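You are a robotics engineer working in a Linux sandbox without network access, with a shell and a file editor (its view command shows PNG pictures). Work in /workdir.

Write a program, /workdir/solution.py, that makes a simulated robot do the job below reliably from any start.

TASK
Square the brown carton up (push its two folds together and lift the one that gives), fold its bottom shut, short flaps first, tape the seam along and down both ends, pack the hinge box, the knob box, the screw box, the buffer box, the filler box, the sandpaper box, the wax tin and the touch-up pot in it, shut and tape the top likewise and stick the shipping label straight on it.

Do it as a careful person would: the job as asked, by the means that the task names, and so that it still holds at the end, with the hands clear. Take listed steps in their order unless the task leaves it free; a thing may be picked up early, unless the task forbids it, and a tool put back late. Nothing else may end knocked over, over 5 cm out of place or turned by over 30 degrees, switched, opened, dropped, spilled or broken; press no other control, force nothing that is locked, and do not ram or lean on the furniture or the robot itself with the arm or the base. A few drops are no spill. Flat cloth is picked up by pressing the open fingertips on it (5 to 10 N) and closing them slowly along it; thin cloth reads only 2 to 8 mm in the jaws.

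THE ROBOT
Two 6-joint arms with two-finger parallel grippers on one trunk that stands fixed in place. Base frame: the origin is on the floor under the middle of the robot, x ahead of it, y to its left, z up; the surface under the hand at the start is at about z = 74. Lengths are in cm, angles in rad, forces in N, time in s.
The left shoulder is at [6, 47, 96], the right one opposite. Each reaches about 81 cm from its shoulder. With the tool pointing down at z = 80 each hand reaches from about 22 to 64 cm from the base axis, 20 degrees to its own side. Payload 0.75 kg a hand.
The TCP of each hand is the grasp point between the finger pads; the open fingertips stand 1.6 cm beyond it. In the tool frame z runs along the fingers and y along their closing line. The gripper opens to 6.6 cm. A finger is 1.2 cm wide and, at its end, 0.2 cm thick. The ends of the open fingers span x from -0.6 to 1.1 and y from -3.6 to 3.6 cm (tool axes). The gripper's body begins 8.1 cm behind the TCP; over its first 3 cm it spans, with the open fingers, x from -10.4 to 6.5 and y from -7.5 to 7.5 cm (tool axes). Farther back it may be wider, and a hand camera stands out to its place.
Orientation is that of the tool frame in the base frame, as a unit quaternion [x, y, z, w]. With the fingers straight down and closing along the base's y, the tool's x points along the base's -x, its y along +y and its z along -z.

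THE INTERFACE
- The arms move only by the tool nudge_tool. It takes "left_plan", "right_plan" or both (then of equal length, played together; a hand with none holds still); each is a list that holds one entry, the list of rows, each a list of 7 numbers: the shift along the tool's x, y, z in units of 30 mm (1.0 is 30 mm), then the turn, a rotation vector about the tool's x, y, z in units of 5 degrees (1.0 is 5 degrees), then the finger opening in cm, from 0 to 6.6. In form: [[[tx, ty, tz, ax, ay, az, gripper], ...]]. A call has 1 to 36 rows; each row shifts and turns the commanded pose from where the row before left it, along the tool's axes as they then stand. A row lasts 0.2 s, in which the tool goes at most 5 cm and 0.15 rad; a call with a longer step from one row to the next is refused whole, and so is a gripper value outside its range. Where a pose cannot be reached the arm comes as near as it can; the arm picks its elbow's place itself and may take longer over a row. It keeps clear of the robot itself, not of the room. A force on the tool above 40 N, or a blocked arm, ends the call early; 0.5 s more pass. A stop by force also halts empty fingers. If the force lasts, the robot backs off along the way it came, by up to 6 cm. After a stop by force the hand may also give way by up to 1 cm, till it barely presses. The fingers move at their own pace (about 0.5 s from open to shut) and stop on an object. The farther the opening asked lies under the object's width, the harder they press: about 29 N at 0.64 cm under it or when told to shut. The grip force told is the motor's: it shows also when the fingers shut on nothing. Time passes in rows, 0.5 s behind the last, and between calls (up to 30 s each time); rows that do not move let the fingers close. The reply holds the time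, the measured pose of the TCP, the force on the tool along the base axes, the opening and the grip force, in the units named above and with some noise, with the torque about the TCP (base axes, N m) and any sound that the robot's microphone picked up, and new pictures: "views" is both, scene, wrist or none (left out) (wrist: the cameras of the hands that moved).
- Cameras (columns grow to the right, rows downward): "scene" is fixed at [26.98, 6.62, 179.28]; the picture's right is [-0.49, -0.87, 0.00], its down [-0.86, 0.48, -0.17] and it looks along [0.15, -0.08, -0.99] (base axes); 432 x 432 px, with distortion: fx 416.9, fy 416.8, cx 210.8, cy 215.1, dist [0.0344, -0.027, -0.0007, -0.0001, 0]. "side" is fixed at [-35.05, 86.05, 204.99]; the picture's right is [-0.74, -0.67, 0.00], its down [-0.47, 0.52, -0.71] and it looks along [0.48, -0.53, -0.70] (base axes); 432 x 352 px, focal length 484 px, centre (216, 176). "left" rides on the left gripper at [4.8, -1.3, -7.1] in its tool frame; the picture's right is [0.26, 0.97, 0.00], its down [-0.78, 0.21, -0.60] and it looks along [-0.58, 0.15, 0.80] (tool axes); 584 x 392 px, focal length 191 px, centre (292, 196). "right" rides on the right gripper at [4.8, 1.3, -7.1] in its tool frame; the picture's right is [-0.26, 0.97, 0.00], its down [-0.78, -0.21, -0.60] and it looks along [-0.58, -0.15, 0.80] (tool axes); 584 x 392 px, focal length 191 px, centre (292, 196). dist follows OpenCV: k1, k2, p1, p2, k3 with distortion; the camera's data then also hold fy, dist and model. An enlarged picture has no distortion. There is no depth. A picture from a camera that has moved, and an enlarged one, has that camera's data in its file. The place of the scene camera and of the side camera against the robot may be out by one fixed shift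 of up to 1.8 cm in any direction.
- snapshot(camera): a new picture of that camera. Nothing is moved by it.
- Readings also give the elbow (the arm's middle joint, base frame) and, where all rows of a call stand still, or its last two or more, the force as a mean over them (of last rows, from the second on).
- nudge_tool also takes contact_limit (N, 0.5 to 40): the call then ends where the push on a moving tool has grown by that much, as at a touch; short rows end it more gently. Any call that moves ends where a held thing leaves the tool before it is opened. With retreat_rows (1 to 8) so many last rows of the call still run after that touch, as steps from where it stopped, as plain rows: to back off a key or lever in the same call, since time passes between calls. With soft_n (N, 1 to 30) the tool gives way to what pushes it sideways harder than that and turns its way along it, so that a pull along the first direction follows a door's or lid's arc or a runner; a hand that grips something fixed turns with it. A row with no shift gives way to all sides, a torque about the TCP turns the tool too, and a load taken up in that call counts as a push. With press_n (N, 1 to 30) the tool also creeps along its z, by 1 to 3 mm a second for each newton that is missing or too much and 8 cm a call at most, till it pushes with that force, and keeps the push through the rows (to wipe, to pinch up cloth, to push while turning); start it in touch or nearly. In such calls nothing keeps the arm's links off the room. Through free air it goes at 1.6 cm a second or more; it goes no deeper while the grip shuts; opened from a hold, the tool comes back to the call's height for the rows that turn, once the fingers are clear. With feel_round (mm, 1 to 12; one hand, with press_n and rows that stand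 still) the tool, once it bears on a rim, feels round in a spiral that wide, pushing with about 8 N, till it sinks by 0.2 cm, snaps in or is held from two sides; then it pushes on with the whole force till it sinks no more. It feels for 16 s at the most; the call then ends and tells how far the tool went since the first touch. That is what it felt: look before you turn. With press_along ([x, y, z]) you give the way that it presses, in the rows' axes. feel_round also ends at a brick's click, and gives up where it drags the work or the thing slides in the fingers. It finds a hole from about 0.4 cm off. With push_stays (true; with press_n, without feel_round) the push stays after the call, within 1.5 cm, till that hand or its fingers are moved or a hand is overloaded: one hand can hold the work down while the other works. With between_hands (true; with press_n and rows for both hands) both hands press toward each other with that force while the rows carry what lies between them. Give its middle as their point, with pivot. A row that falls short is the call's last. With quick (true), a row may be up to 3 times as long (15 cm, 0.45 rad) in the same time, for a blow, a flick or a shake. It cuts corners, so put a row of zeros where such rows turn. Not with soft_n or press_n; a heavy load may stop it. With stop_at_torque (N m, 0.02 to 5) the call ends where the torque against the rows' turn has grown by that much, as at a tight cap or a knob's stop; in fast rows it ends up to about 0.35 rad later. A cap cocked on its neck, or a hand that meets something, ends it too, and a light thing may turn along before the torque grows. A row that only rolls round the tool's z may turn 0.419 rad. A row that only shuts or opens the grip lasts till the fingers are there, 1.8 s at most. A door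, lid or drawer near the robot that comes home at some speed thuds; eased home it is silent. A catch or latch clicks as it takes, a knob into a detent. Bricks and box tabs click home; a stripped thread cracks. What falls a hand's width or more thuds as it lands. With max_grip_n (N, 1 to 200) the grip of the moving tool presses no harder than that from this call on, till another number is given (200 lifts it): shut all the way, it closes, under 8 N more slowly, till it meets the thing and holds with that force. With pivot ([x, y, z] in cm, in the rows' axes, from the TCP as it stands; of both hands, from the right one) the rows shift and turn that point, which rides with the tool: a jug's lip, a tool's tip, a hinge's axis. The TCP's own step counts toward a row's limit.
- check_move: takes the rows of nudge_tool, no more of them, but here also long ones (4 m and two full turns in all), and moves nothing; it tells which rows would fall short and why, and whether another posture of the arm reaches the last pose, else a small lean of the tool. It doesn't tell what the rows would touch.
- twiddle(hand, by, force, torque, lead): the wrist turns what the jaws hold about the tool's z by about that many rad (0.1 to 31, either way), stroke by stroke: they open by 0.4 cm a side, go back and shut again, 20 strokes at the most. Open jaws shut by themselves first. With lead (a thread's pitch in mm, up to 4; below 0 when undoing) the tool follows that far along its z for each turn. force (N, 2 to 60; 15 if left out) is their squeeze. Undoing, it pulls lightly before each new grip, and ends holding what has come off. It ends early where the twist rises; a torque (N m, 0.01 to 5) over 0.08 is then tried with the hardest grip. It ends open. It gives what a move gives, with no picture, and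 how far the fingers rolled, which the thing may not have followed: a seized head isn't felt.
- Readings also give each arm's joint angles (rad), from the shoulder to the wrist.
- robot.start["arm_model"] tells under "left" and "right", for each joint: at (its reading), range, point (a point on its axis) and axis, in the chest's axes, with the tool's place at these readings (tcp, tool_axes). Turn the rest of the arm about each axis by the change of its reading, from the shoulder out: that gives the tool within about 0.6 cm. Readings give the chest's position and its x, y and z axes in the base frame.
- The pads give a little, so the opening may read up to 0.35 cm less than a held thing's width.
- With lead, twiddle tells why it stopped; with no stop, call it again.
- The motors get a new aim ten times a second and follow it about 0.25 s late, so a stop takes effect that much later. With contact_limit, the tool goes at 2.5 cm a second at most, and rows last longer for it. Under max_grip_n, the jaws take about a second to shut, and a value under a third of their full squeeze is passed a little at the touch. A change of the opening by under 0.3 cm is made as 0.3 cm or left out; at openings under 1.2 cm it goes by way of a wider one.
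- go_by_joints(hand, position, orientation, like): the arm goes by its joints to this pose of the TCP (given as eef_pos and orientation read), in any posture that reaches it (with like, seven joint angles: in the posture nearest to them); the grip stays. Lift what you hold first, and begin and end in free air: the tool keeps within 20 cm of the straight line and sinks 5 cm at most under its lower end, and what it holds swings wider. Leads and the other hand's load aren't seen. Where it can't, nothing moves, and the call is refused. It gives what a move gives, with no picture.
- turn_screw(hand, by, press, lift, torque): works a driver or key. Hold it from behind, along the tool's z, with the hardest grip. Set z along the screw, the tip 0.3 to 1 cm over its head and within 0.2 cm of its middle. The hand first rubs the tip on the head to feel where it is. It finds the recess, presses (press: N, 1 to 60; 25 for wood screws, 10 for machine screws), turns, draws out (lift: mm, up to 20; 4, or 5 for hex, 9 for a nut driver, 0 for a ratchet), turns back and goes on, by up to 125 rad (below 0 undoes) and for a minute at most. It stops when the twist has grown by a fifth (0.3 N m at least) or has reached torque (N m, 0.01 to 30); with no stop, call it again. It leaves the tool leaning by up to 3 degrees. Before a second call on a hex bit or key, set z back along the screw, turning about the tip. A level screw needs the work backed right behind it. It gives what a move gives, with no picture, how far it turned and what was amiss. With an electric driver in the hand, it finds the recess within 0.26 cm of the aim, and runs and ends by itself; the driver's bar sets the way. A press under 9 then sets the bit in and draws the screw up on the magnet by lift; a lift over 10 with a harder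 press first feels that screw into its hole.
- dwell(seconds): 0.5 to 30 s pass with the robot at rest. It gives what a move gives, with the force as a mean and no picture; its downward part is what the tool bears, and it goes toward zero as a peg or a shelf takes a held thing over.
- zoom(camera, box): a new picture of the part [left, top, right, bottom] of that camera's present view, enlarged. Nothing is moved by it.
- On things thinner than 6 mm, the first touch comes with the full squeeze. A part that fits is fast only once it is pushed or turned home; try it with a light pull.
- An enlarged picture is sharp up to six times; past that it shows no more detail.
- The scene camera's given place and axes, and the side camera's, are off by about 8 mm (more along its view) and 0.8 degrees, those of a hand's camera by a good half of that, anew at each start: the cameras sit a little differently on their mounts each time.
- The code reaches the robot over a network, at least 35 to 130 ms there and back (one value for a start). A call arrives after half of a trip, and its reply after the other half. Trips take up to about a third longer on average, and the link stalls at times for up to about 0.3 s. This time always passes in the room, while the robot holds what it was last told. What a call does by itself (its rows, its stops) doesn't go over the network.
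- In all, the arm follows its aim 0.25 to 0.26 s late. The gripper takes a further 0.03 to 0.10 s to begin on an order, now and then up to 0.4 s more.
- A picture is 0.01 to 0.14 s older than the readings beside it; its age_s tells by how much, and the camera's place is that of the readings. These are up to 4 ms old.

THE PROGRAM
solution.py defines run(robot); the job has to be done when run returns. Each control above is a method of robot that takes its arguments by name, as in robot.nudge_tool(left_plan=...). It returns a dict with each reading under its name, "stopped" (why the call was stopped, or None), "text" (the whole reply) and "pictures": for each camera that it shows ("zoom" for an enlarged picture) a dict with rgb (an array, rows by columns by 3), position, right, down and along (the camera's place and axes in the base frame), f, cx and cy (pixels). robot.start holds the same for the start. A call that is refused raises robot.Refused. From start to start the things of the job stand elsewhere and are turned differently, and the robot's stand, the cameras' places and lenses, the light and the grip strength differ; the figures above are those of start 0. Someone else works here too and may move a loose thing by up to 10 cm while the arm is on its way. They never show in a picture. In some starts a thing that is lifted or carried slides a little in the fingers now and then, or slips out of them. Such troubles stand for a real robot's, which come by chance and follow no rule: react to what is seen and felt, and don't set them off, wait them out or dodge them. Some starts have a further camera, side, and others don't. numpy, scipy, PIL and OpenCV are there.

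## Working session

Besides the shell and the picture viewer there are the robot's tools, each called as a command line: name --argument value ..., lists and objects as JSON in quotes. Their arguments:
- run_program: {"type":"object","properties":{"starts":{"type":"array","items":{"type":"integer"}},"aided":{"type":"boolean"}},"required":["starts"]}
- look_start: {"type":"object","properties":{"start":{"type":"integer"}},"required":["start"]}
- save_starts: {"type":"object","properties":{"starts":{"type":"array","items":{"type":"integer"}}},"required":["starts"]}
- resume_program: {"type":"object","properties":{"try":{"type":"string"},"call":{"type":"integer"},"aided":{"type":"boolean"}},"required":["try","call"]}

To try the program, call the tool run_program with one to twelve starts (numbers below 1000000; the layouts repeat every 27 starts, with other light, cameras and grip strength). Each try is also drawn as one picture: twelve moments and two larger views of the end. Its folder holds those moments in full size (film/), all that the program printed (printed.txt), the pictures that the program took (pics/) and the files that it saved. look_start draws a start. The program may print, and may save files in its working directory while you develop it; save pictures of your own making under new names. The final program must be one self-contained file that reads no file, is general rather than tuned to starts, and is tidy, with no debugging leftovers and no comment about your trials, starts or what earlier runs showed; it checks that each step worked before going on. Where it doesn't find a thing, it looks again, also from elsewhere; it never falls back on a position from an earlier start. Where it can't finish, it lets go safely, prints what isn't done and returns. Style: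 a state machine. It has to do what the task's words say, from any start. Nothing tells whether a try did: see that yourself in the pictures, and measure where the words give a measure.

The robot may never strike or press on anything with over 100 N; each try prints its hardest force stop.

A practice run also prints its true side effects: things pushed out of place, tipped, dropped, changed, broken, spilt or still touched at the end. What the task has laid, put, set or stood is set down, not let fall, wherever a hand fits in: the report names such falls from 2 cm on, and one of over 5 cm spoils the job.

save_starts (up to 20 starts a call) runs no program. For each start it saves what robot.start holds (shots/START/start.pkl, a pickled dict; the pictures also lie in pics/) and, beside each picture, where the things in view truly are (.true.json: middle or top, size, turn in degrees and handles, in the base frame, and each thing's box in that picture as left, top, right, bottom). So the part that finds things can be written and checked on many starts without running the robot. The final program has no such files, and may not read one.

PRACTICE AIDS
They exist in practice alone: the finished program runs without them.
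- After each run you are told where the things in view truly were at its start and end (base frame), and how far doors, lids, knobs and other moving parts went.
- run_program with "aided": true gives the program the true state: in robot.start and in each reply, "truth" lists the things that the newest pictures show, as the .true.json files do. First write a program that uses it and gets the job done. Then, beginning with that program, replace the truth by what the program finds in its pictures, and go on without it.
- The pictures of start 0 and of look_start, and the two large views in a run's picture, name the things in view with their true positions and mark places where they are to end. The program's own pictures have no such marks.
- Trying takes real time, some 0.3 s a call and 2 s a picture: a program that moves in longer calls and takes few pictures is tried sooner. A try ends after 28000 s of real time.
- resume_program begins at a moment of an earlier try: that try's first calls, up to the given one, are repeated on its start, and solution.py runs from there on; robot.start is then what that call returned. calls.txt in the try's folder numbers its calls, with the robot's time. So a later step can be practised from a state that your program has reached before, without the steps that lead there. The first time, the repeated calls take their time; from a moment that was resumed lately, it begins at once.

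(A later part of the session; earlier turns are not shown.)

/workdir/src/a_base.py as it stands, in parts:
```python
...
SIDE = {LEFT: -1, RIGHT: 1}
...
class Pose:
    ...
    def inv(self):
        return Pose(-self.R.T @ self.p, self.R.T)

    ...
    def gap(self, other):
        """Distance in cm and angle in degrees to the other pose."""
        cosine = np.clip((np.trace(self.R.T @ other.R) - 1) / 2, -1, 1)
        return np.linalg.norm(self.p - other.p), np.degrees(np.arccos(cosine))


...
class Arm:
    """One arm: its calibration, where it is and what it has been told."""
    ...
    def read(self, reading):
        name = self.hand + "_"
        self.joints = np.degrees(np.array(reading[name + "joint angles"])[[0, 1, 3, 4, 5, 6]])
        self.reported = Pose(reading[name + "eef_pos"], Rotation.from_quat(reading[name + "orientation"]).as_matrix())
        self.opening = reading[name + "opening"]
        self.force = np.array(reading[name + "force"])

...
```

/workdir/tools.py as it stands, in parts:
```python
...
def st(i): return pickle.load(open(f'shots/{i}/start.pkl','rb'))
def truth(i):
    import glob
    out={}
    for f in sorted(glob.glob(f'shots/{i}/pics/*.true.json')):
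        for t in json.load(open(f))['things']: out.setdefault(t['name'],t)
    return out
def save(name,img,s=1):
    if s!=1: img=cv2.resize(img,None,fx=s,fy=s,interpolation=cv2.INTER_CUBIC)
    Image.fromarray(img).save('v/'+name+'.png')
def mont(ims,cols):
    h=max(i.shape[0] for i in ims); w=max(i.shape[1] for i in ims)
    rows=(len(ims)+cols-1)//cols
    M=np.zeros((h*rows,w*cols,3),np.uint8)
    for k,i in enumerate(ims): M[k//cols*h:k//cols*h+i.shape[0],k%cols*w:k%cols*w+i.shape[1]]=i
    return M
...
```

View /workdir/v/a.png

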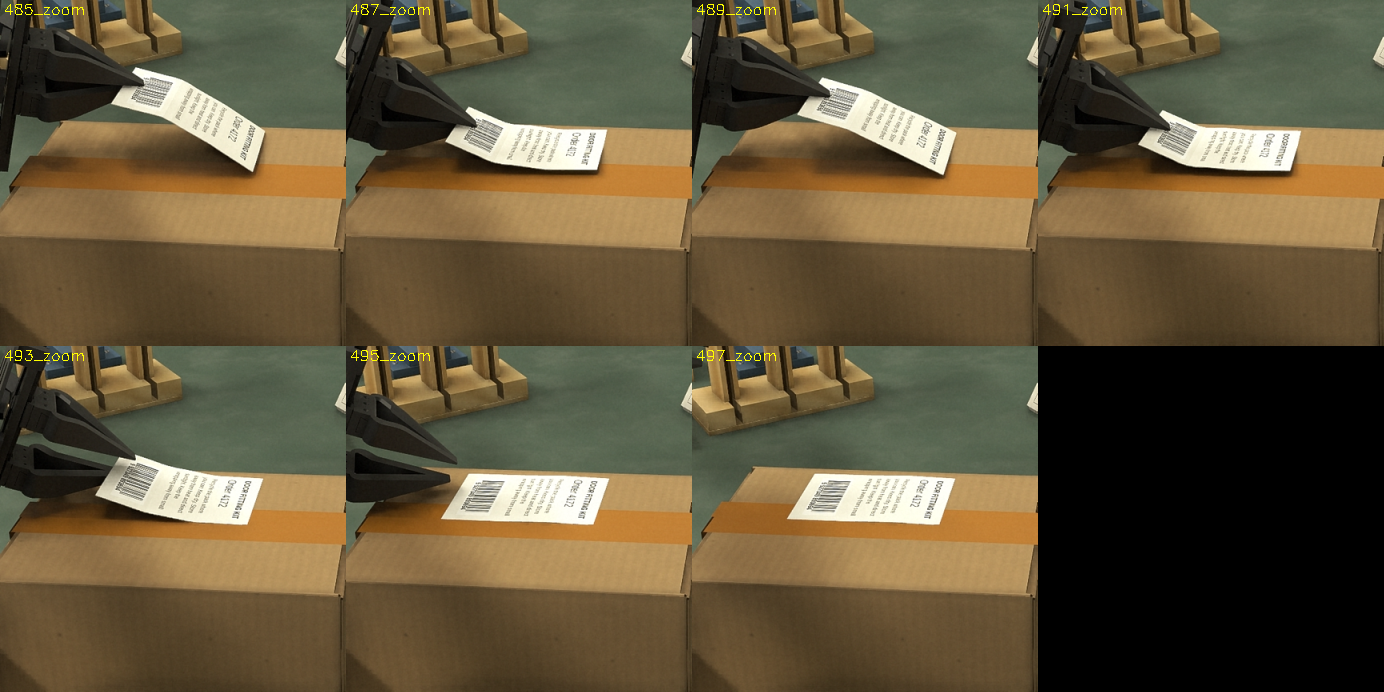

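```bash
cd /workdir && cat cal.py; echo -------; cat ba.py; echo ------; cat rect.py; ls exp runs | tr '\n' ' '
```

```text
from tools import *; import sys; sys.path.insert(0,'src'); from kin import *
from scipy.optimize import least_squares
from scipy.ndimage import map_coordinates
np.set_printoptions(precision=2,suppress=True,linewidth=200)
def camR(p): 
    R=np.c_[p['right'],p['down'],p['along']]; u,_,v=np.linalg.svd(R); return u@v
def proj(p,c,R,X):
    q=(X-c)@R; return np.c_[p['cx']+p['f']*q[:,0]/q[:,2],p['cy']+p['f']*q[:,1]/q[:,2]]
def slab(xh,y0,y1,z0,z1,t=0.36):
    return np.array([[x,y,z+dz] for x in(-xh,xh) for y,z in((y0,z0),(y1,z1)) for dz in(-t/2,t/2)])
FLAT=[slab(13.6,-11.8,11.8,.18,.18),slab(13.25,-28.8,-12.2,.8,.2),slab(13.6,-28.8,-5.2,1.2,1.2),slab(13.25,-4.8,11.8,1.2,.6)]
EDG=[(0,1),(2,3),(4,5),(6,7),(0,2),(1,3),(4,6),(5,7),(0,4),(1,5),(2,6),(3,7)]
def sil(p,c,R,boxes):
    A=[];B=[]
    for b in boxes:
        for i,j in EDG:
            L=np.linalg.norm(b[i]-b[j])
            if L<2: continue
            t=np.linspace(.04,.96,int(L/0.7))[:,None]; A.append(b[i]+(b[j]-b[i])*t); B.append(np.tile((b[j]-b[i])/L,(len(t),1)))
    A=np.vstack(A);B=np.vstack(B)
    ok=((A-c)@R)[:,2]>2; A=A[ok];B=B[ok]
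    u=proj(p,c,R,A); d=proj(p,c,R,A+.01*B)-u; d/=np.linalg.norm(d,axis=1)[:,None]; n=np.c_[-d[:,1],d[:,0]]
    def inside(u):
        ray=np.c_[(u[:,0]-p['cx'])/p['f'],(u[:,1]-p['cy'])/p['f'],np.ones(len(u))]@R.T
        r=np.zeros(len(u),bool)
        for b in boxes:
            M=np.linalg.inv(np.c_[b[4]-b[0],b[2]-b[0],b[1]-b[0]]); o=M@(c-b[0]); D=ray@M.T
            t0=-o/D;t1=(1-o)/D; lo=np.minimum(t0,t1).max(1);hi=np.maximum(t0,t1).min(1); r|=(lo<hi)&(hi>0)
        return r
    a=inside(u+.1*n);b=inside(u-.1*n); n[a]*=-1
    ok=(a!=b)&(u[:,0]>5)&(u[:,1]>5)&(u[:,0]<p['rgb'].shape[1]-5)&(u[:,1]<p['rgb'].shape[0]-5)
    return A[ok],u[ok],n[ok]
def fit(p,boxes,dbg=None):
    im=cv2.GaussianBlur(p['rgb'].astype(np.float32),(0,0),.7); S=im.sum(2)+10
    rg=(im[...,0]-im[...,1])/S
    c=p['position'].copy();R=camR(p)
    for w in(30,20,10,5,3,3):
        A,u,n=sil(p,c,R,boxes); s=np.arange(-w-3,w+3.1,.5)
        P=u[:,None]+n[:,None]*s[None,:,None]; v=map_coordinates(rg,[P[...,1]-.5,P[...,0]-.5],order=1,mode='nearest')
        sc=np.minimum(v[:,:-10]-.02,-0.02-v[:,10:]); k=sc.argmax(1); ok=sc.max(1)>0
        off=np.zeros(len(u))
        for i in np.where(ok)[0]:
            seg=v[i,k[i]:k[i]+11]; m=(seg[0]+seg[-1])/2; j=np.argmax(seg<m); off[i]=s[k[i]+j-1]+.5*(seg[j-1]-m)/(seg[j-1]-seg[j])
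        T=(u+n*off[:,None])[ok];A=A[ok];n=n[ok]
        f=lambda x:((proj(p,c+x[:3],Rot.from_rotvec(x[3:]).as_matrix()@R,A)-T)*n).sum(1)
        r=least_squares(lambda x:np.r_[f(x),x[:3]*.3,x[3:]*5],np.zeros(6),loss='soft_l1',f_scale=.5)
        c=c+r.x[:3];R=Rot.from_rotvec(r.x[3:]).as_matrix()@R
    if dbg is not None:
        I=cv2.resize(p['rgb'],None,fx=2,fy=2,interpolation=cv2.INTER_CUBIC)
        for a in sil(p,c,R,boxes)[1]: cv2.circle(I,tuple((a*2).astype(int)),1,(255,0,255),-1)
        dbg.append(I)
    return c,R,np.sqrt(np.mean(f(r.x)**2)),len(T)
if __name__=='__main__':
  for run in ['runs/007_start2','runs/007_start1']:
    log=pickle.load(open(run+'/log.pkl','rb')); dbg=[]; out=[]
    boxes=[b+V(41,-3.5,74) for b in FLAT]
    for e in log:
        h=e['h'];r=e['r'];p=r['pictures'][h]
        c,R,rms,n=fit(p,boxes,dbg)
        P=np.array(r[h+'_eef_pos']);Q=Rot.from_quat(r[h+'_orientation']).as_matrix()
        dR=R@camR(p).T; Pt=c+dR@(P-p['position'])
        print(h[0],'q',q6(r[h+'_joint angles']),'dP',Pt-P,'dR tool',Q.T@np.degrees(Rot.from_matrix(dR).as_rotvec()),'%.2f %d'%(rms,n))
        out.append(dict(h=h,q=q6(r[h+'_joint angles']),P=P,Q=Q,Pt=Pt,Qt=dR@Q,cmd=e['cmd'],rms=rms))
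    pickle.dump(out,open(run+'/fit.pkl','wb'))
  save('a',mont([dbg[0],dbg[9]],2),0.8)
-------
from cal import *
from scipy.sparse import lil_matrix
def handcam(h): 
    s=SG[h]; r=unit(V(-0.2555*s,0.9668,0)); a=V(-0.5765,-0.1524*s,0.8028); a=unit(a-r*(a@r)); return V(4.8,1.3*s,-7.1),np.c_[r,np.cross(a,r),a]
def feats(p):
    g=cv2.cvtColor(p['rgb'],cv2.COLOR_RGB2GRAY)
    k,d=cv2.SIFT_create(contrastThreshold=0.02,enable_precise_upscale=True).detectAndCompute(g,p.get('mask'))
    u=np.array([a.pt for a in k])+.5
    d=np.sqrt(d/d.sum(1,keepdims=True))
    return np.c_[(u[:,0]-p['cx'])/p['f'],(u[:,1]-p['cy'])/p['f'],np.ones(len(u))],d
def matches(F):
    M=[]
    for i in range(len(F)):
        for j in range(i):
            S=F[i][1]@F[j][1].T; D=np.sqrt(np.maximum(2-2*S,0)); a=D.argmin(1); ds=np.partition(D,1,axis=1)
            ok=(D.argmin(0)[a]==np.arange(len(a)))&(ds[:,0]<.75*ds[:,1])
            for k in np.where(ok)[0]: M.append((i,j,*F[i][0][k],*F[j][0][a[k]]))
    return np.array(M)
def epi(C,R,M):
    i=M[:,0].astype(int);j=M[:,1].astype(int); a=np.einsum('nij,nj->ni',R[i],M[:,2:5]); b=np.einsum('nij,nj->ni',R[j],M[:,5:8]); t=C[j]-C[i]
    na=np.cross(t,b);nb=np.cross(a,t); e=(a*na).sum(1)
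    ga=np.einsum('nij,ni->nj',R[i],na)[:,:2]; gb=np.einsum('nij,ni->nj',R[j],nb)[:,:2]
    return 190*e/np.sqrt((ga**2).sum(1)+(gb**2).sum(1))
def edges(p,c,R,boxes,w):
    if 'rg' not in p:
        im=cv2.GaussianBlur(p['rgb'].astype(np.float32),(0,0),.7); p['rg']=(im[...,0]-im[...,1])/(im.sum(2)+10); p['rm']=im[...,0]-im[...,1]
    A,u,n=sil(p,c,R,boxes); s=np.arange(-w-3,w+3.1,.5)
    P=u[:,None]+n[:,None]*s[None,:,None]; v=map_coordinates(p['rg'],[P[...,1]-.5,P[...,0]-.5],order=1,mode='nearest')
    v2=map_coordinates(p['rm'],[P[...,1]-.5,P[...,0]-.5],order=1,mode='nearest')
    sc=np.minimum(v[:,:-10]-.02,-0.02-v[:,10:]); k=sc.argmax(1); ok=sc.max(1)>0
    off=np.zeros(len(u))
    for i in np.where(ok)[0]:
        seg=v2[i,k[i]:k[i]+11]; m=(seg[0]+seg[-1])/2; j=np.argmax(seg<m); off[i]=s[k[i]+j-1]+.5*(seg[j-1]-m)/(seg[j-1]-seg[j])
    return A[ok],(u+n*off[:,None])[ok],n[ok]
def flat(g):
    return [slab(5.05,-12-g[0],12+g[0],.18,.18),slab(13.6+g[1],-11.8-g[2],11.8+g[2],.18,.18),slab(4.7,-29-g[0],-12,.8+g[3],.2),slab(13.25+g[1],-28.8-g[4],-12.2,.8+g[3],.2),
      slab(5.05,-29-g[0],-5,1.2+g[5],1.2+g[5]),slab(13.6+g[1],-28.8-g[2],-5.2,1.2+g[5],1.2+g[5]),slab(4.7,-5,12+g[0],1.2+g[5],.6+g[6]),slab(13.25+g[1],-4.8,11.8+g[4],1.2+g[5],.6+g[6])]
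def gn(f,x,it=4,c=.7,npri=0):
    for _ in range(it):
        r=f(x); J=np.array([(f(x+np.eye(len(x))[k]*1e-4)-r)/1e-4 for k in range(len(x))]).T
        w=1/(1+(r/c)**2); w[len(r)-npri:]=1
        x=x-np.linalg.solve(J.T@(J*w[:,None]),J.T@(w*r))
    return x
if __name__=='__main__':
  for run in sys.argv[1:]:
    log=pickle.load(open(run+'/log.pkl','rb')); Ps=[e['r']['pictures'][e['h']] for e in log]; N=len(Ps)
    for h in SG:
        A=np.array([cv2.cvtColor(p['rgb'],cv2.COLOR_RGB2GRAY) for p,e in zip(Ps,log) if e['h']==h])
        m=cv2.dilate((np.percentile(A,85,axis=0)<55).astype(np.uint8),np.ones((13,13)))
        for p,e in zip(Ps,log):
            if e['h']==h: p['mask']=(1-m)*255
    F=[feats(p) for p in Ps]; M=matches(F); print(len(M),'matches')
    org=V(41,-3.5,74)
    qs=[ik(e['h'],np.array(e['r'][e['h']+'_eef_pos']),Rot.from_quat(e['r'][e['h']+'_orientation']).as_matrix())[0] for e in log]
    def poses(x,free):
        C=[];R=[]
        for k,(e,p,q) in enumerate(zip(log,Ps,qs)):
            h=e['h'];o=x[:12] if h=='left' else x[12:24]
            P0,Q0=fk(h,q); P,Q=fk(h,q+np.radians(o[:6])); c0=Q0.T@(p['position']-P0); r0=Q0.T@camR(p)
            c=P+Q@(c0+o[6:9]); r=Q@Rot.from_rotvec(np.radians(o[9:12])).as_matrix()@r0
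            if free is not None: d=free[6*k:6*k+6]; W=P-20*Q[:,2]; c=c+d[:3]; r=Rot.from_rotvec(np.radians(d[3:])).as_matrix()@r
            C.append(c);R.append(r)
        return np.array(C),np.array(R)
    pri=np.tile(np.r_[[1/2.]*6,[1/.3]*3,[1/.5]*3],2)
    x=np.zeros(24); g=np.zeros(7)
    for w in(20,10,5,3):
        C,R=poses(x,None); E=[edges(p,c,r,[b+org for b in flat(g)],w) for p,c,r in zip(Ps,C,R)]
        def f(x):
            C,R=poses(x,None); return np.concatenate([epi(C,R,M)*.5]+[((proj(p,c,r,A)-T)*n).sum(1) for p,c,r,(A,T,n) in zip(Ps,C,R,E)]+[x*pri])
        x=gn(f,x,3,w/4,24)
    C,R=poses(x,None); e=epi(C,R,M); print(x[:12],x[12:],np.median(abs(e)),np.median(abs(f(x)[len(M):])),sep='\n')
    M=M[abs(e)<4]; y=np.zeros(6*N)
    for w in(3,2):
        C,R=poses(x,y); E=[edges(p,c,r,[b+org for b in flat(g)],w) for p,c,r in zip(Ps,C,R)]
        def f(y):
            C,R=poses(x,y); return np.concatenate([epi(C,R,M)*1]+[.5*((proj(p,c,r,A)-T)*n).sum(1) for p,c,r,(A,T,n) in zip(Ps,C,R,E)]+[y*.5])
        y=gn(f,y,2,.4,6*N)
    C,R=poses(x,y); print(np.median(abs(epi(C,R,M))),np.median(abs(f(y)[len(M):]))*2)
    for k,e in enumerate(log):
        h=e['h']; Q=fk(h,qs[k])[1]; qc=ik(h,*e['cmd'])[0]
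        print(h[0],y[6*k:6*k+3],Q.T@y[6*k+3:6*k+6],'lag',np.degrees(qs[k]-qc),'dq',np.sign(qs[k]-qs[k-1]).astype(int))
    pickle.dump((C,R,x,qs),open(run+'/ba.pkl','wb'))
------
from ba import *
def plane(p,c,R,o,ex,ey,xr,yr,s=25,grid=2):
    X,Y=np.meshgrid(np.arange(xr[0],xr[1],1/s),np.arange(yr[0],yr[1],1/s))
    P=o+X.reshape(-1,1)*ex+Y.reshape(-1,1)*ey; u=(proj(p,c,R,P)-.5).reshape(*X.shape,2).astype(np.float32)
    I=cv2.remap(p['rgb'],u[...,0],u[...,1],cv2.INTER_CUBIC); J=I.copy()
    if grid:
      for x in range(int(np.ceil(xr[0]/grid))*grid,int(xr[1]),grid):
        k=int((x-xr[0])*s); cv2.line(J,(k,0),(k,9999),(0,255,255),1); cv2.putText(I,str(x),(k+2,12),0,.4,(255,255,0),1)
      for y in range(int(np.ceil(yr[0]/grid))*grid,int(yr[1]),grid):
        k=int((y-yr[0])*s); cv2.line(J,(0,k),(9999,k),(0,255,255),1); cv2.putText(I,str(y),(2,k-2),0,.4,(255,255,0),1)
    return cv2.addWeighted(I,.75,J,.25,0)
exp: e1.py e10.py e11.py e12.py e13.py e14.py e15.py e16.py e17.py e18.py e19.py e2.py e20.py e21.py e22.py e23.py e24.py e25.py e26.py e27.py e28.py e29.py e3.py e30.py e31.py e32.py e4.py e4b.py e5.py e6.py e7.py e7b.py e8.py e9.py g.py p.py  runs: 002_start1 004_start2 005_start2 006_start2 007_start1 007_start2 008_start2 009_start4 010_start2 011_start2 012_start16 012_start26 013_start2 014_start2 015_start2 016_start2 017_start2 018_start2 019_start2 020_start2 021_start2 022_start2 023_start2 024_start2 025_start2 026_start2 027_start2 028_start2 029_start2 030_start2 031_start2 032_start2 033_start2 034_start2 035_start2 036_start2 037_start2 038_start2 039_start2 040_start2 041_start2 042_start2 043_start2 044_start2 045_start2 046_start2 047_start2 048_start2 049_start2 050_start2 051_start2 052_start2 053_start2 054_start2 055_start2 056_start2 057_start2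 058_start2 059_start2 060_start2 061_start2 062_start2 063_start2 064_start2 065_start2 066_start2 067_start2 068_start2 069_start2 070_start2 071_start2 
```

```bash
cd /workdir && python - <<'EOF'
from tools import *
ims=[]
for s in range(27):
    p=st(s)['pictures']; im=cv2.resize(p['scene']['rgb'],(250,250),interpolation=cv2.INTER_AREA); cv2.putText(im,str(s),(3,18),0,.6,(255,255,0),2); ims.append(im)
save('a',mont(ims,7))
EOF
```

```text
(no output)
```

View /workdir/v/a.png

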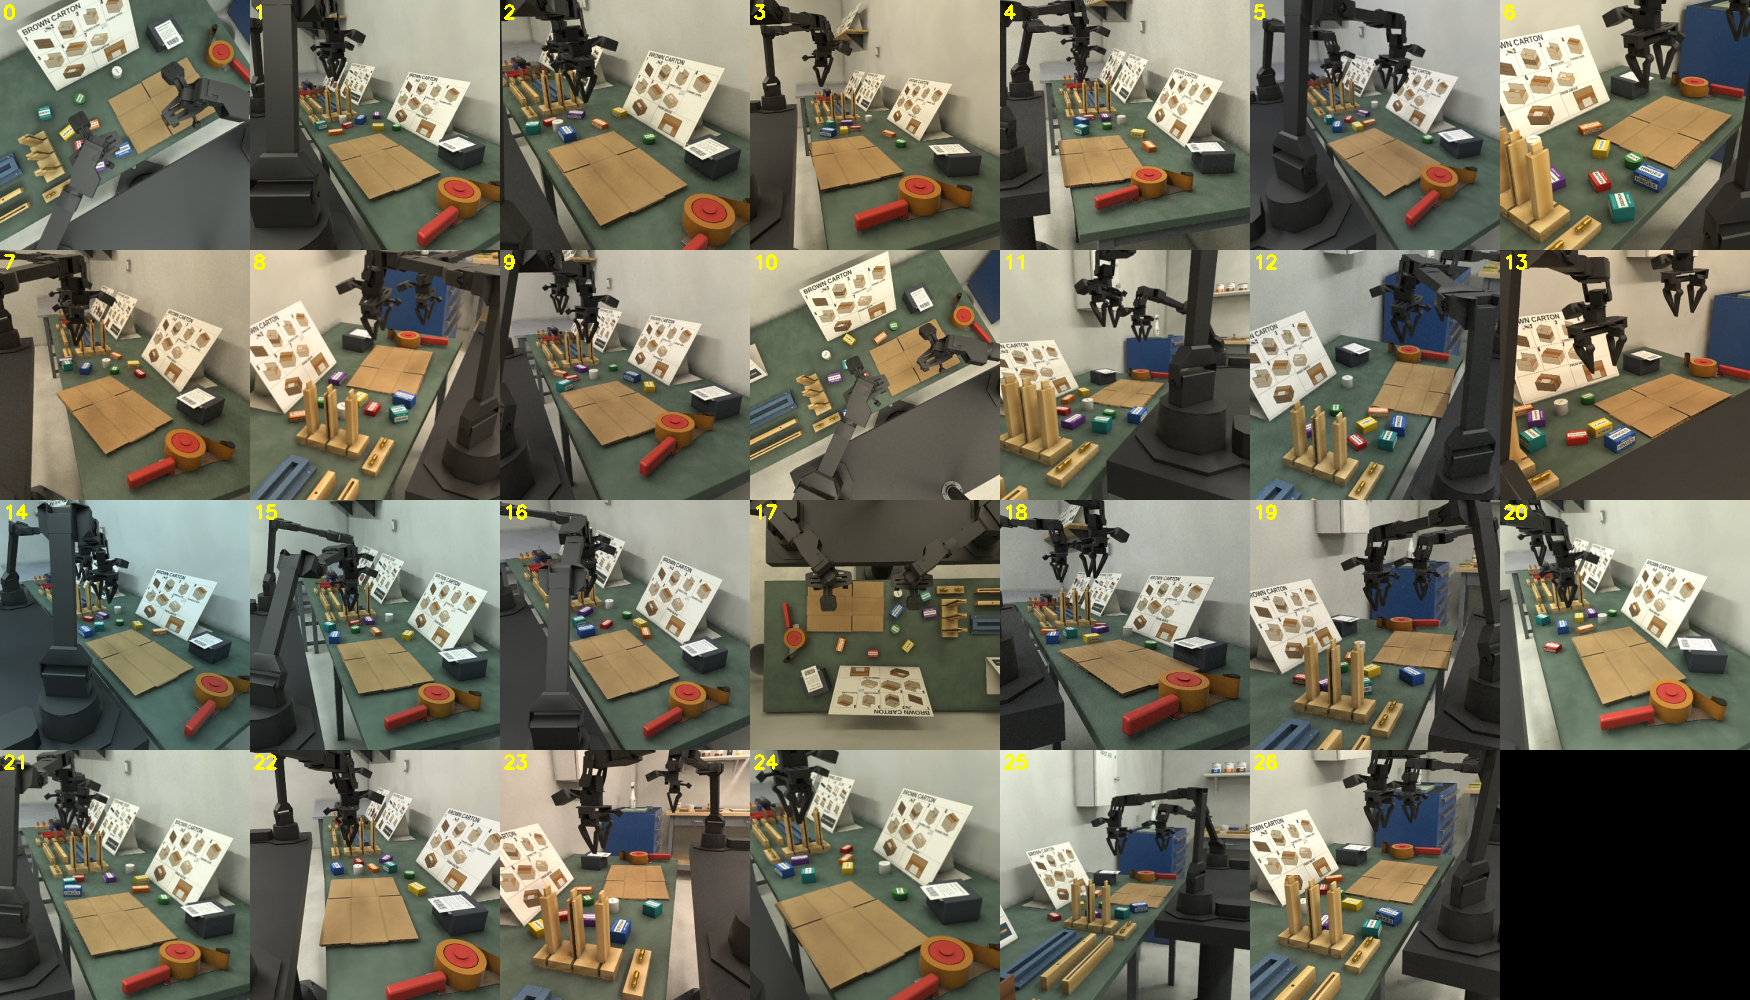

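```bash
cd /workdir && cat lay.py && python lay.py; ls -la v | head
```

```text
from tools import *
ims=[];S=3.2
col={'hinge':(40,90,255),'knob':(0,200,200),'screw':(255,230,0),'buffer':(255,40,40),'filler':(255,140,0),'sandpaper':(180,60,220),'wax':(0,200,0),'touch':(255,255,255),'red tape':(255,100,150),'shipping':(200,200,200),'end rail':(150,120,60)}
def px(p): return (int((55-p[1])*S*.62),int((80-p[0])*S*.62))
for i in range(27):
    im=np.full((int(64*S*.62),int(122*S*.62),3),40,np.uint8); T=truth(i)
    def rect(c,yaw,x0,x1,y0,y1,k,t=-1):
        a=np.radians(yaw);R=np.array([[np.cos(a),-np.sin(a)],[np.sin(a),np.cos(a)]])
        P=np.array([px(np.array(c[:2])+R@np.array(q)) for q in((x0,y0),(x1,y0),(x1,y1),(x0,y1))])
        cv2.fillPoly(im,[P],k) if t<0 else cv2.polylines(im,[P],True,k)
    t=T['brown carton']; rect(t['centre'],t['yaw']+90,-13.55,13.55,-29,12,(130,90,50))
    for n,t in T.items():
        for k,c in col.items():
            if n.startswith(k): s=t['size']; rect(t['centre'],t['yaw'],-s[0]/2,s[0]/2,-s[1]/2,s[1]/2,c)
    cv2.circle(im,px((37,-8)),int(15*S*.62),(0,255,0),1); cv2.line(im,px((22,55)),px((22,-67)),(99,99,99))
    cv2.putText(im,str(i),(2,12),0,.45,(255,255,255)); im[0]=0; im[:,0]=0; ims.append(im)
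save('a',mont(ims,5))
total 940
drwxr-xr-x  2 agent agent   4096 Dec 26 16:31 .
drwxr-xr-x 10 agent agent   4096 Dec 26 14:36 ..
-rw-r--r--  1 agent agent  26365 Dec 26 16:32 a.png
-rw-r--r--  1 agent agent 922802 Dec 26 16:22 b.png
```

View /workdir/v/a.png

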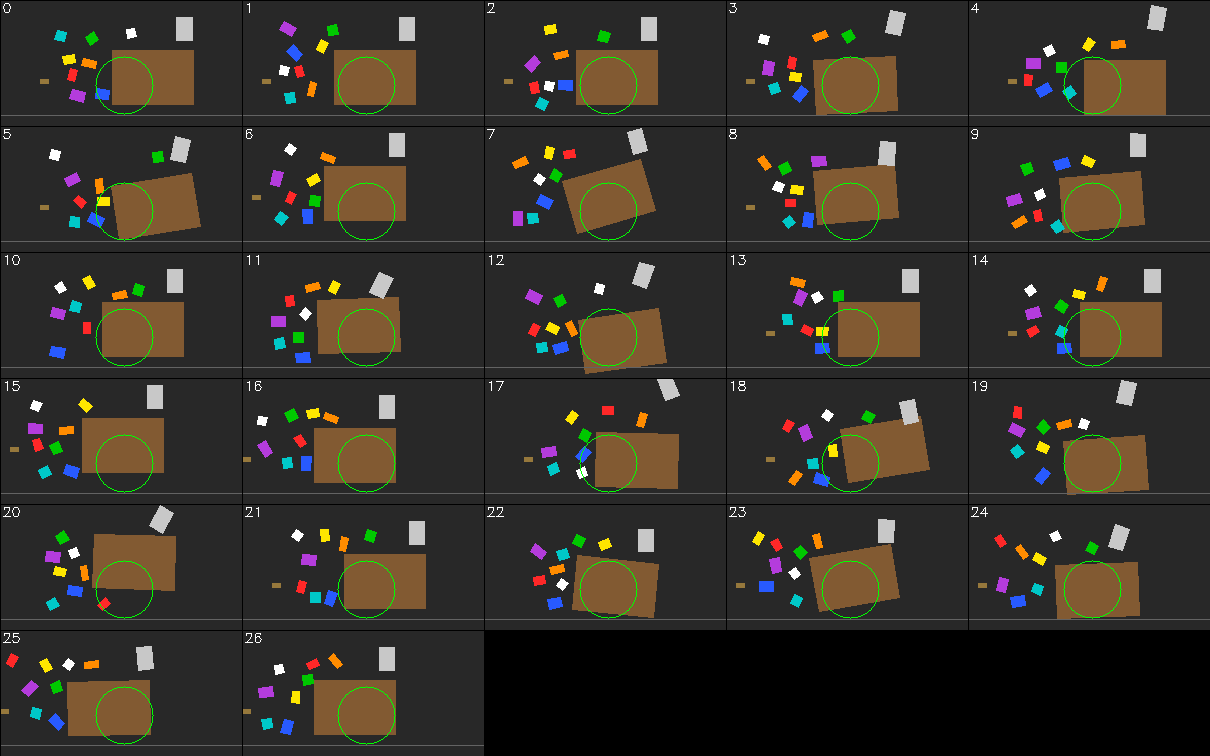

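```bash
cd /workdir && python - <<'EOF'
from tools import *
for s in range(27):
    T=truth(s); r=T.get('end rail'); print(s,r and (r['centre'][:2],r['yaw']),end=' | ')
print()
seen={}
for f in glob.glob('runs/*/pics/*.true.json'):
    for t in json.load(open(f))['things']: seen.setdefault(t['name'],t)
for k,t in seen.items():
    if 'carton' not in k and 'box' not in k: print(k,{a:b for a,b in t.items() if a in('centre','size','yaw','handles')})
EOF
ls runs/016_start2 runs/015_start2; cut -c1-210 runs/016_start2/log.txt | head -40; cat exp/e2.py
```

```text
0 ([39.0, 32.5], -90.0) | 1 ([39.0, 42.5], -90.0) | 2 ([39.0, 42.5], -90.0) | 3 ([39.0, 42.5], -90.0) | 4 ([39.0, 32.5], -90.0) | 5 ([39.0, 32.5], -90.0) | 6 ([44.0, 47.5], -90.0) | 7 None | 8 ([39.0, 42.5], -90.0) | 9 None | 10 None | 11 None | 12 None | 13 ([39.0, 32.5], -90.0) | 14 ([39.0, 32.5], -90.0) | 15 ([44.0, 47.5], -90.0) | 16 ([39.0, 52.5], -90.0) | 17 ([39.0, 32.5], -90.0) | 18 ([39.0, 32.5], -90.0) | 19 None | 20 None | 21 ([39.0, 37.5], -90.0) | 22 None | 23 ([39.0, 47.5], -90.0) | 24 ([39.0, 47.5], -90.0) | 25 ([39.0, 52.5], -90.0) | 26 ([39.0, 52.5], -90.0) | 
runs/015_start2:
calls.txt
film
film.png
log.txt
pics
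printed.txt
solution.py

runs/016_start2:
calls.pkl
calls.txt
film
film.png
log.txt
pics
printed.txt
solution.py
state.pkl
series ['left wall'] 20.9:106 31.6:105 52.4:105
22 53.7  r tip [42.1 -21.1 96.7] err [0.1 0.2 0.1] F [7 6 1] g 0.00
series ['left wall'] 53.8:45 54.0:45 54.1:45 55.4:45 56.6:45 58.4:45 60.2:45 63.0:45 67.8:45 76.6:45 97.4:45
def run(robot):
    global lag
    lag0=lag; lag=lambda h,q,w:0.5*lag0(h,q,w)
    CAL[2]=(np.zeros(6),np.zeros(6))
    m,L,R=begin(robot,2); rng=np.random.default_rng(int(robot.start['left_eef_pos'][0]*100))
    def sample(h,base=None):
        while 1:
            if base is None:
                p=vec(rng.uniform(22,62),-SIDE[h]*(rng.uniform(12,55) if h==RIGHT else rng.uniform(10,20)),rng.uniform(90,115))
                a=heading(p-shoulder(h)); P=Pose(p,rz(a+rng.uniform(-30,30))@ry(rng.uniform(-60,15))@rz(rng.uniform(-40,40))@DOWN)
            else: P=Pose(base.p+rng.uniform(-3,3,3),from_rotvec(rng.uniform(-.08,.08,3))@base.R)
            q=postures(h,P)[0][0]
            if slack(q)>5 and q[4]>15 and abs(q[3])<70 and P.p[2]>88 and -SIDE[h]*P.p[1]>9: return q
    for i in range(25):
        m.swing(left=sample(LEFT),right=sample(RIGHT))
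        for k in range(3):
            m.move(left=forward(LEFT,sample(LEFT,L.goal)),right=forward(RIGHT,sample(RIGHT,R.goal)),speed=[.7,1.5,3][k])
```

```bash
cd /workdir && for r in 010 011 014 015 016 017 018 019 020 021 022 023 024 025; do d=$(ls -d runs/${r}_*); echo "== $d $(wc -l < $d/calls.txt) $(grep -m1 -o 'begin(robot,[^)]*)' <(tac $d/solution.py))"; done; sed -n '/^def run/,$p' runs/014_start2/solution.py | head -40; cut -c1-200 runs/014_start2/log.txt | sed 's/brown carton//g' | head -40;  cut -c1-200 runs/025_start2/log.txt | sed 's/brown carton//g'| head -30
```

```text
== runs/010_start2 1 begin(robot,2)
== runs/011_start2 15 begin(robot,2)
== runs/014_start2 21 begin(robot,2,'013_start2',13)
== runs/015_start2 17 begin(robot,2,'014_start2',16)
== runs/016_start2 41 begin(robot,2,'014_start2',16)
== runs/017_start2 14 begin(robot,2)
== runs/018_start2 30 begin(robot,2,'017_start2',14)
== runs/019_start2 35 begin(robot,2,'018_start2',22)
== runs/020_start2 47 begin(robot,2,'019_start2',34)
== runs/021_start2 35 begin(robot,2,'019_start2',34)
== runs/022_start2 65 begin(robot,2,'016_start2',41)
== runs/023_start2 65 begin(robot,2,'016_start2',41)
== runs/024_start2 30 begin(robot,2)
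== runs/025_start2 56 begin(robot,2,'016_start2',41)
def run(robot):
    m,L,R=begin(robot,2,'013_start2',13)
    K=on_table(41.5,-3.2,0); c=K@vec(0,-6,8)
    B=K@vec(0,-12,.3)
    def arc(a,r=17.,back=0):
        C=B+K.R@vec(.5,-r*cosd(a),r*sind(a)); Rr=K.R@rx(20-a*.35)@DOWN
        side=K.R@rx(1-a*.35)
        return tip_at(C+side@vec(0,-.4-back,-min(2,.6+a*.03)),Rr)
    m.move(right=[arc(a,back=-.6) for a in np.arange(18,46,3)],speed=1.5)
    look(m,c,32)
    m.move(right=[arc(a,back=-.3) for a in np.arange(48,91,3)],speed=1.5)
    look(m,c,32)
    m.move(right=[arc(a) for a in np.arange(87,59,-3)]+[arc(60,back=3)],speed=1.5)
    look(m,c,32)
    m.robot.dwell(seconds=10)
    look(m,c,32)
14 16.9  r tip [42.6 -28.6 85. ] err [0.6 -1. 0.6] F [-1 -12 2] g 0.00
    back wall 137 | left top flap 0 | left wall 43 | right top flap -0 | right wall 43  [41.5, -3.4, 74.2] yaw -91.0 tilt 0
16 20.8  r tip [42.4 -16.5 90.4] err [0.3 -0.2 0.8] F [-7 -8 2] g 0.00
    back top flap 0 | back wall 74 | left top flap -0 | left wall 106 | right wall 106  [40.9, -10.1, 74.2] yaw -91.0 tilt 0
18 23.9  r tip [42.1 -27.6 89.6] err [0.1 -0.1 1.3] F [3 2 2] g 0.00
    back bottom flap 0 | back top flap 0 | back wall 129 | left wall 51 | right wall 51  [40.9, -9.9, 74.2] yaw -91.0 tilt 0
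    back bottom flap 0 | back top flap 0 | back wall 142 | left wall 38 | right wall 38  [40.9, -9.9, 74.2] yaw -91.0 tilt 0
42 101.3  l tip [43.4 3. 74.2] err [0.3 -0.1 0.5] F [-5 5 4] g 0.00 r tip [40.5 -35.1 87.3] err [0. 0. 0.4] F [1 -1 2] g 3.01
43 102.5  l tip [44.1 2.8 74.2] err [1. 0.8 0.5] F [-10 20 11] g 0.00 r tip [41.2 -33.8 86.2] err [0.6 -1.1 1. ] F [-4 -20 20] g 2.92
    back wall 137 | left top flap -0 | left wall 43 | right bottom flap -0 | right wall 43  [41.5, -9.3, 74.2] yaw -91.0 tilt 0
45 105.3  r tip [41.7 -20.8 91.7] err [0.9 0.3 2.2] F [-2 -3 15] g 2.83
    back wall 89 | left bottom flap -0 | left top flap -0 | left wall 91 | right wall 91  [41.5, -9.6, 74.2] yaw -92.0 tilt 0
47 108.4  l tip [38.2 21.9 93.9] err [0.1 -0.1 0.2] F [6 -3 -1] g 0.00
    back bottom flap 0 | back wall 88 | right bottom flap -0 | right top flap -0 | right wall 92  [41.5, -9.6, 74.2] yaw -92.0 tilt 0
49 111.8  r tip [42.1 -6.7 85.7] err [1.1 0.5 4.1] F [-10 -15 25] g 2.92
    back bottom flap 0 | back wall 45 | right bottom flap -0 | right top flap -0 | right wall 135  [42.3, -7.0, 74.2] yaw -92.0 tilt 0
51 115.8  r tip [40.6 -22.8 92.9] err [-0.1 0.2 0. ] F [0 1 -4] g 3.01
    back bottom flap 0 | back top flap 0 | back wall 100 | right bottom flap -0 | right wall 80  [41.0, -10.0, 74.2] yaw -91.0 tilt 0
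series ['left wall'] 118.6: 129.4:
```

```bash
cd /workdir && python - <<'EOF'
from tools import *
exec(open('src/a_base.py').read())
np.set_printoptions(precision=2,suppress=True,linewidth=200)
for s in range(27):
    r=st(s); o=[]
    for h in SIDE:
        p=r['pictures'][h]; a=Arm(h,r); M=a.reported.inv()@Pose(p['position'],np.c_[p['right'],p['down'],p['along']])
        o+=[p['rgb'].shape[:2],p['f'],p['cx'],p['cy'],p.get('dist'),a.reported.p.round()]
        if s<2: o+=[M.p,M.R[:,2],np.array(a.reported.gap(a.pose))]
    print(s,*o)
print(list(p))
ims=[]
for s in (0,3,8,13,14,17,21,23):
    for h in SIDE: ims.append(cv2.resize(st(s)['pictures'][h]['rgb'],None,fx=.7,fy=.7,interpolation=cv2.INTER_AREA))
save('a',mont(ims,4))
EOF
```

```text
0 (392, 584) 190.6 292.0 196.0 None [ 34.  11. 102.] [ 4.67 -1.27 -7.11] [-0.58  0.15  0.8 ] [0.04 0.15] (392, 584) 190.6 292.0 196.0 None [ 32. -16. 108.] [ 4.86  1.19 -7.19] [-0.58 -0.15  0.8 ] [0.09 0.1 ]
1 (392, 584) 190.6 292.0 196.0 None [ 36.  22. 104.] [ 4.89 -1.35 -7.11] [-0.58  0.15  0.8 ] [0.11 0.2 ] (392, 584) 190.6 292.0 196.0 None [ 28.  -7. 107.] [ 4.81  1.32 -7.17] [-0.58 -0.15  0.8 ] [0.08 0.14]
2 (392, 584) 190.6 292.0 196.0 None [40. 20. 99.] (392, 584) 190.6 292.0 196.0 None [ 34. -11. 100.]
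3 (392, 584) 190.6 292.0 196.0 None [ 35.  23. 107.] (392, 584) 190.6 292.0 196.0 None [ 29.  -5. 103.]
4 (392, 584) 190.6 292.0 196.0 None [ 35.   8. 100.] (392, 584) 190.6 292.0 196.0 None [ 32. -16. 108.]
5 (392, 584) 190.6 292.0 196.0 None [34. 10. 98.] (392, 584) 190.6 292.0 196.0 None [ 43. -26. 102.]
6 (392, 584) 190.6 292.0 196.0 None [ 35.  22. 102.] (392, 584) 190.6 292.0 196.0 None [ 28.  -6. 108.]
7 (392, 584) 190.6 292.0 196.0 None [ 36.  22. 104.] (392, 584) 190.6 292.0 196.0 None [ 34.  -9. 103.]
8 (392, 584) 190.6 292.0 196.0 None [ 38.  29. 106.] (392, 584) 190.6 292.0 196.0 None [ 34. -11.  98.]
9 (392, 584) 190.6 292.0 196.0 None [ 32.  16. 107.] (392, 584) 190.6 292.0 196.0 None [ 35.  -7. 100.]
10 (392, 584) 190.6 292.0 196.0 None [ 32.  14. 104.] (392, 584) 190.6 292.0 196.0 None [ 33. -13. 101.]
11 (392, 584) 190.6 292.0 196.0 None [ 35.  28. 108.] (392, 584) 190.6 292.0 196.0 None [ 35.  -3. 102.]
12 (392, 584) 190.6 292.0 196.0 None [ 31.  17. 108.] (392, 584) 190.6 292.0 196.0 None [ 27. -11. 107.]
13 (392, 584) 190.6 292.0 196.0 None [34. 10. 97.] (392, 584) 190.6 292.0 196.0 None [ 31. -16. 108.]
14 (392, 584) 190.6 292.0 196.0 None [ 34.  11. 102.] (392, 584) 190.6 292.0 196.0 None [ 33. -14.  99.]
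15 (392, 584) 190.6 292.0 196.0 None [45. 34. 98.] (392, 584) 190.6 292.0 196.0 None [35. -3. 98.]
16 (392, 584) 190.6 292.0 196.0 None [ 42.  32. 101.] (392, 584) 190.6 292.0 196.0 None [ 29.  -2. 105.]
17 (392, 584) 190.6 292.0 196.0 None [ 35.   8. 101.] (392, 584) 190.6 292.0 196.0 None [ 35. -23. 108.]
18 (392, 584) 190.6 292.0 196.0 None [ 33.  12. 100.] (392, 584) 190.6 292.0 196.0 None [ 37. -19. 102.]
19 (392, 584) 190.6 292.0 196.0 None [41. 21. 99.] (392, 584) 190.6 292.0 196.0 None [ 34. -11.  97.]
20 (392, 584) 190.6 292.0 196.0 None [ 31.  17. 105.] (392, 584) 190.6 292.0 196.0 None [34. -9. 97.]
21 (392, 584) 190.6 292.0 196.0 None [40. 23. 99.] (392, 584) 190.6 292.0 196.0 None [ 28.  -9. 108.]
22 (392, 584) 190.6 292.0 196.0 None [ 36.  21. 105.] (392, 584) 190.6 292.0 196.0 None [ 33. -12.  99.]
23 (392, 584) 190.6 292.0 196.0 None [ 44.  34. 101.] (392, 584) 190.6 292.0 196.0 None [ 28.  -8. 107.]
24 (392, 584) 190.6 292.0 196.0 None [42. 35. 98.] (392, 584) 190.6 292.0 196.0 None [ 28.  -8. 105.]
25 (392, 584) 190.6 292.0 196.0 None [ 40.  38. 103.] (392, 584) 190.6 292.0 196.0 None [ 29.   1. 100.]
26 (392, 584) 190.6 292.0 196.0 None [ 34.  32. 105.] (392, 584) 190.6 292.0 196.0 None [ 35.  -5. 100.]
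['position', 'right', 'down', 'along', 'f', 'cx', 'cy', 'age_s', 'rgb']
```

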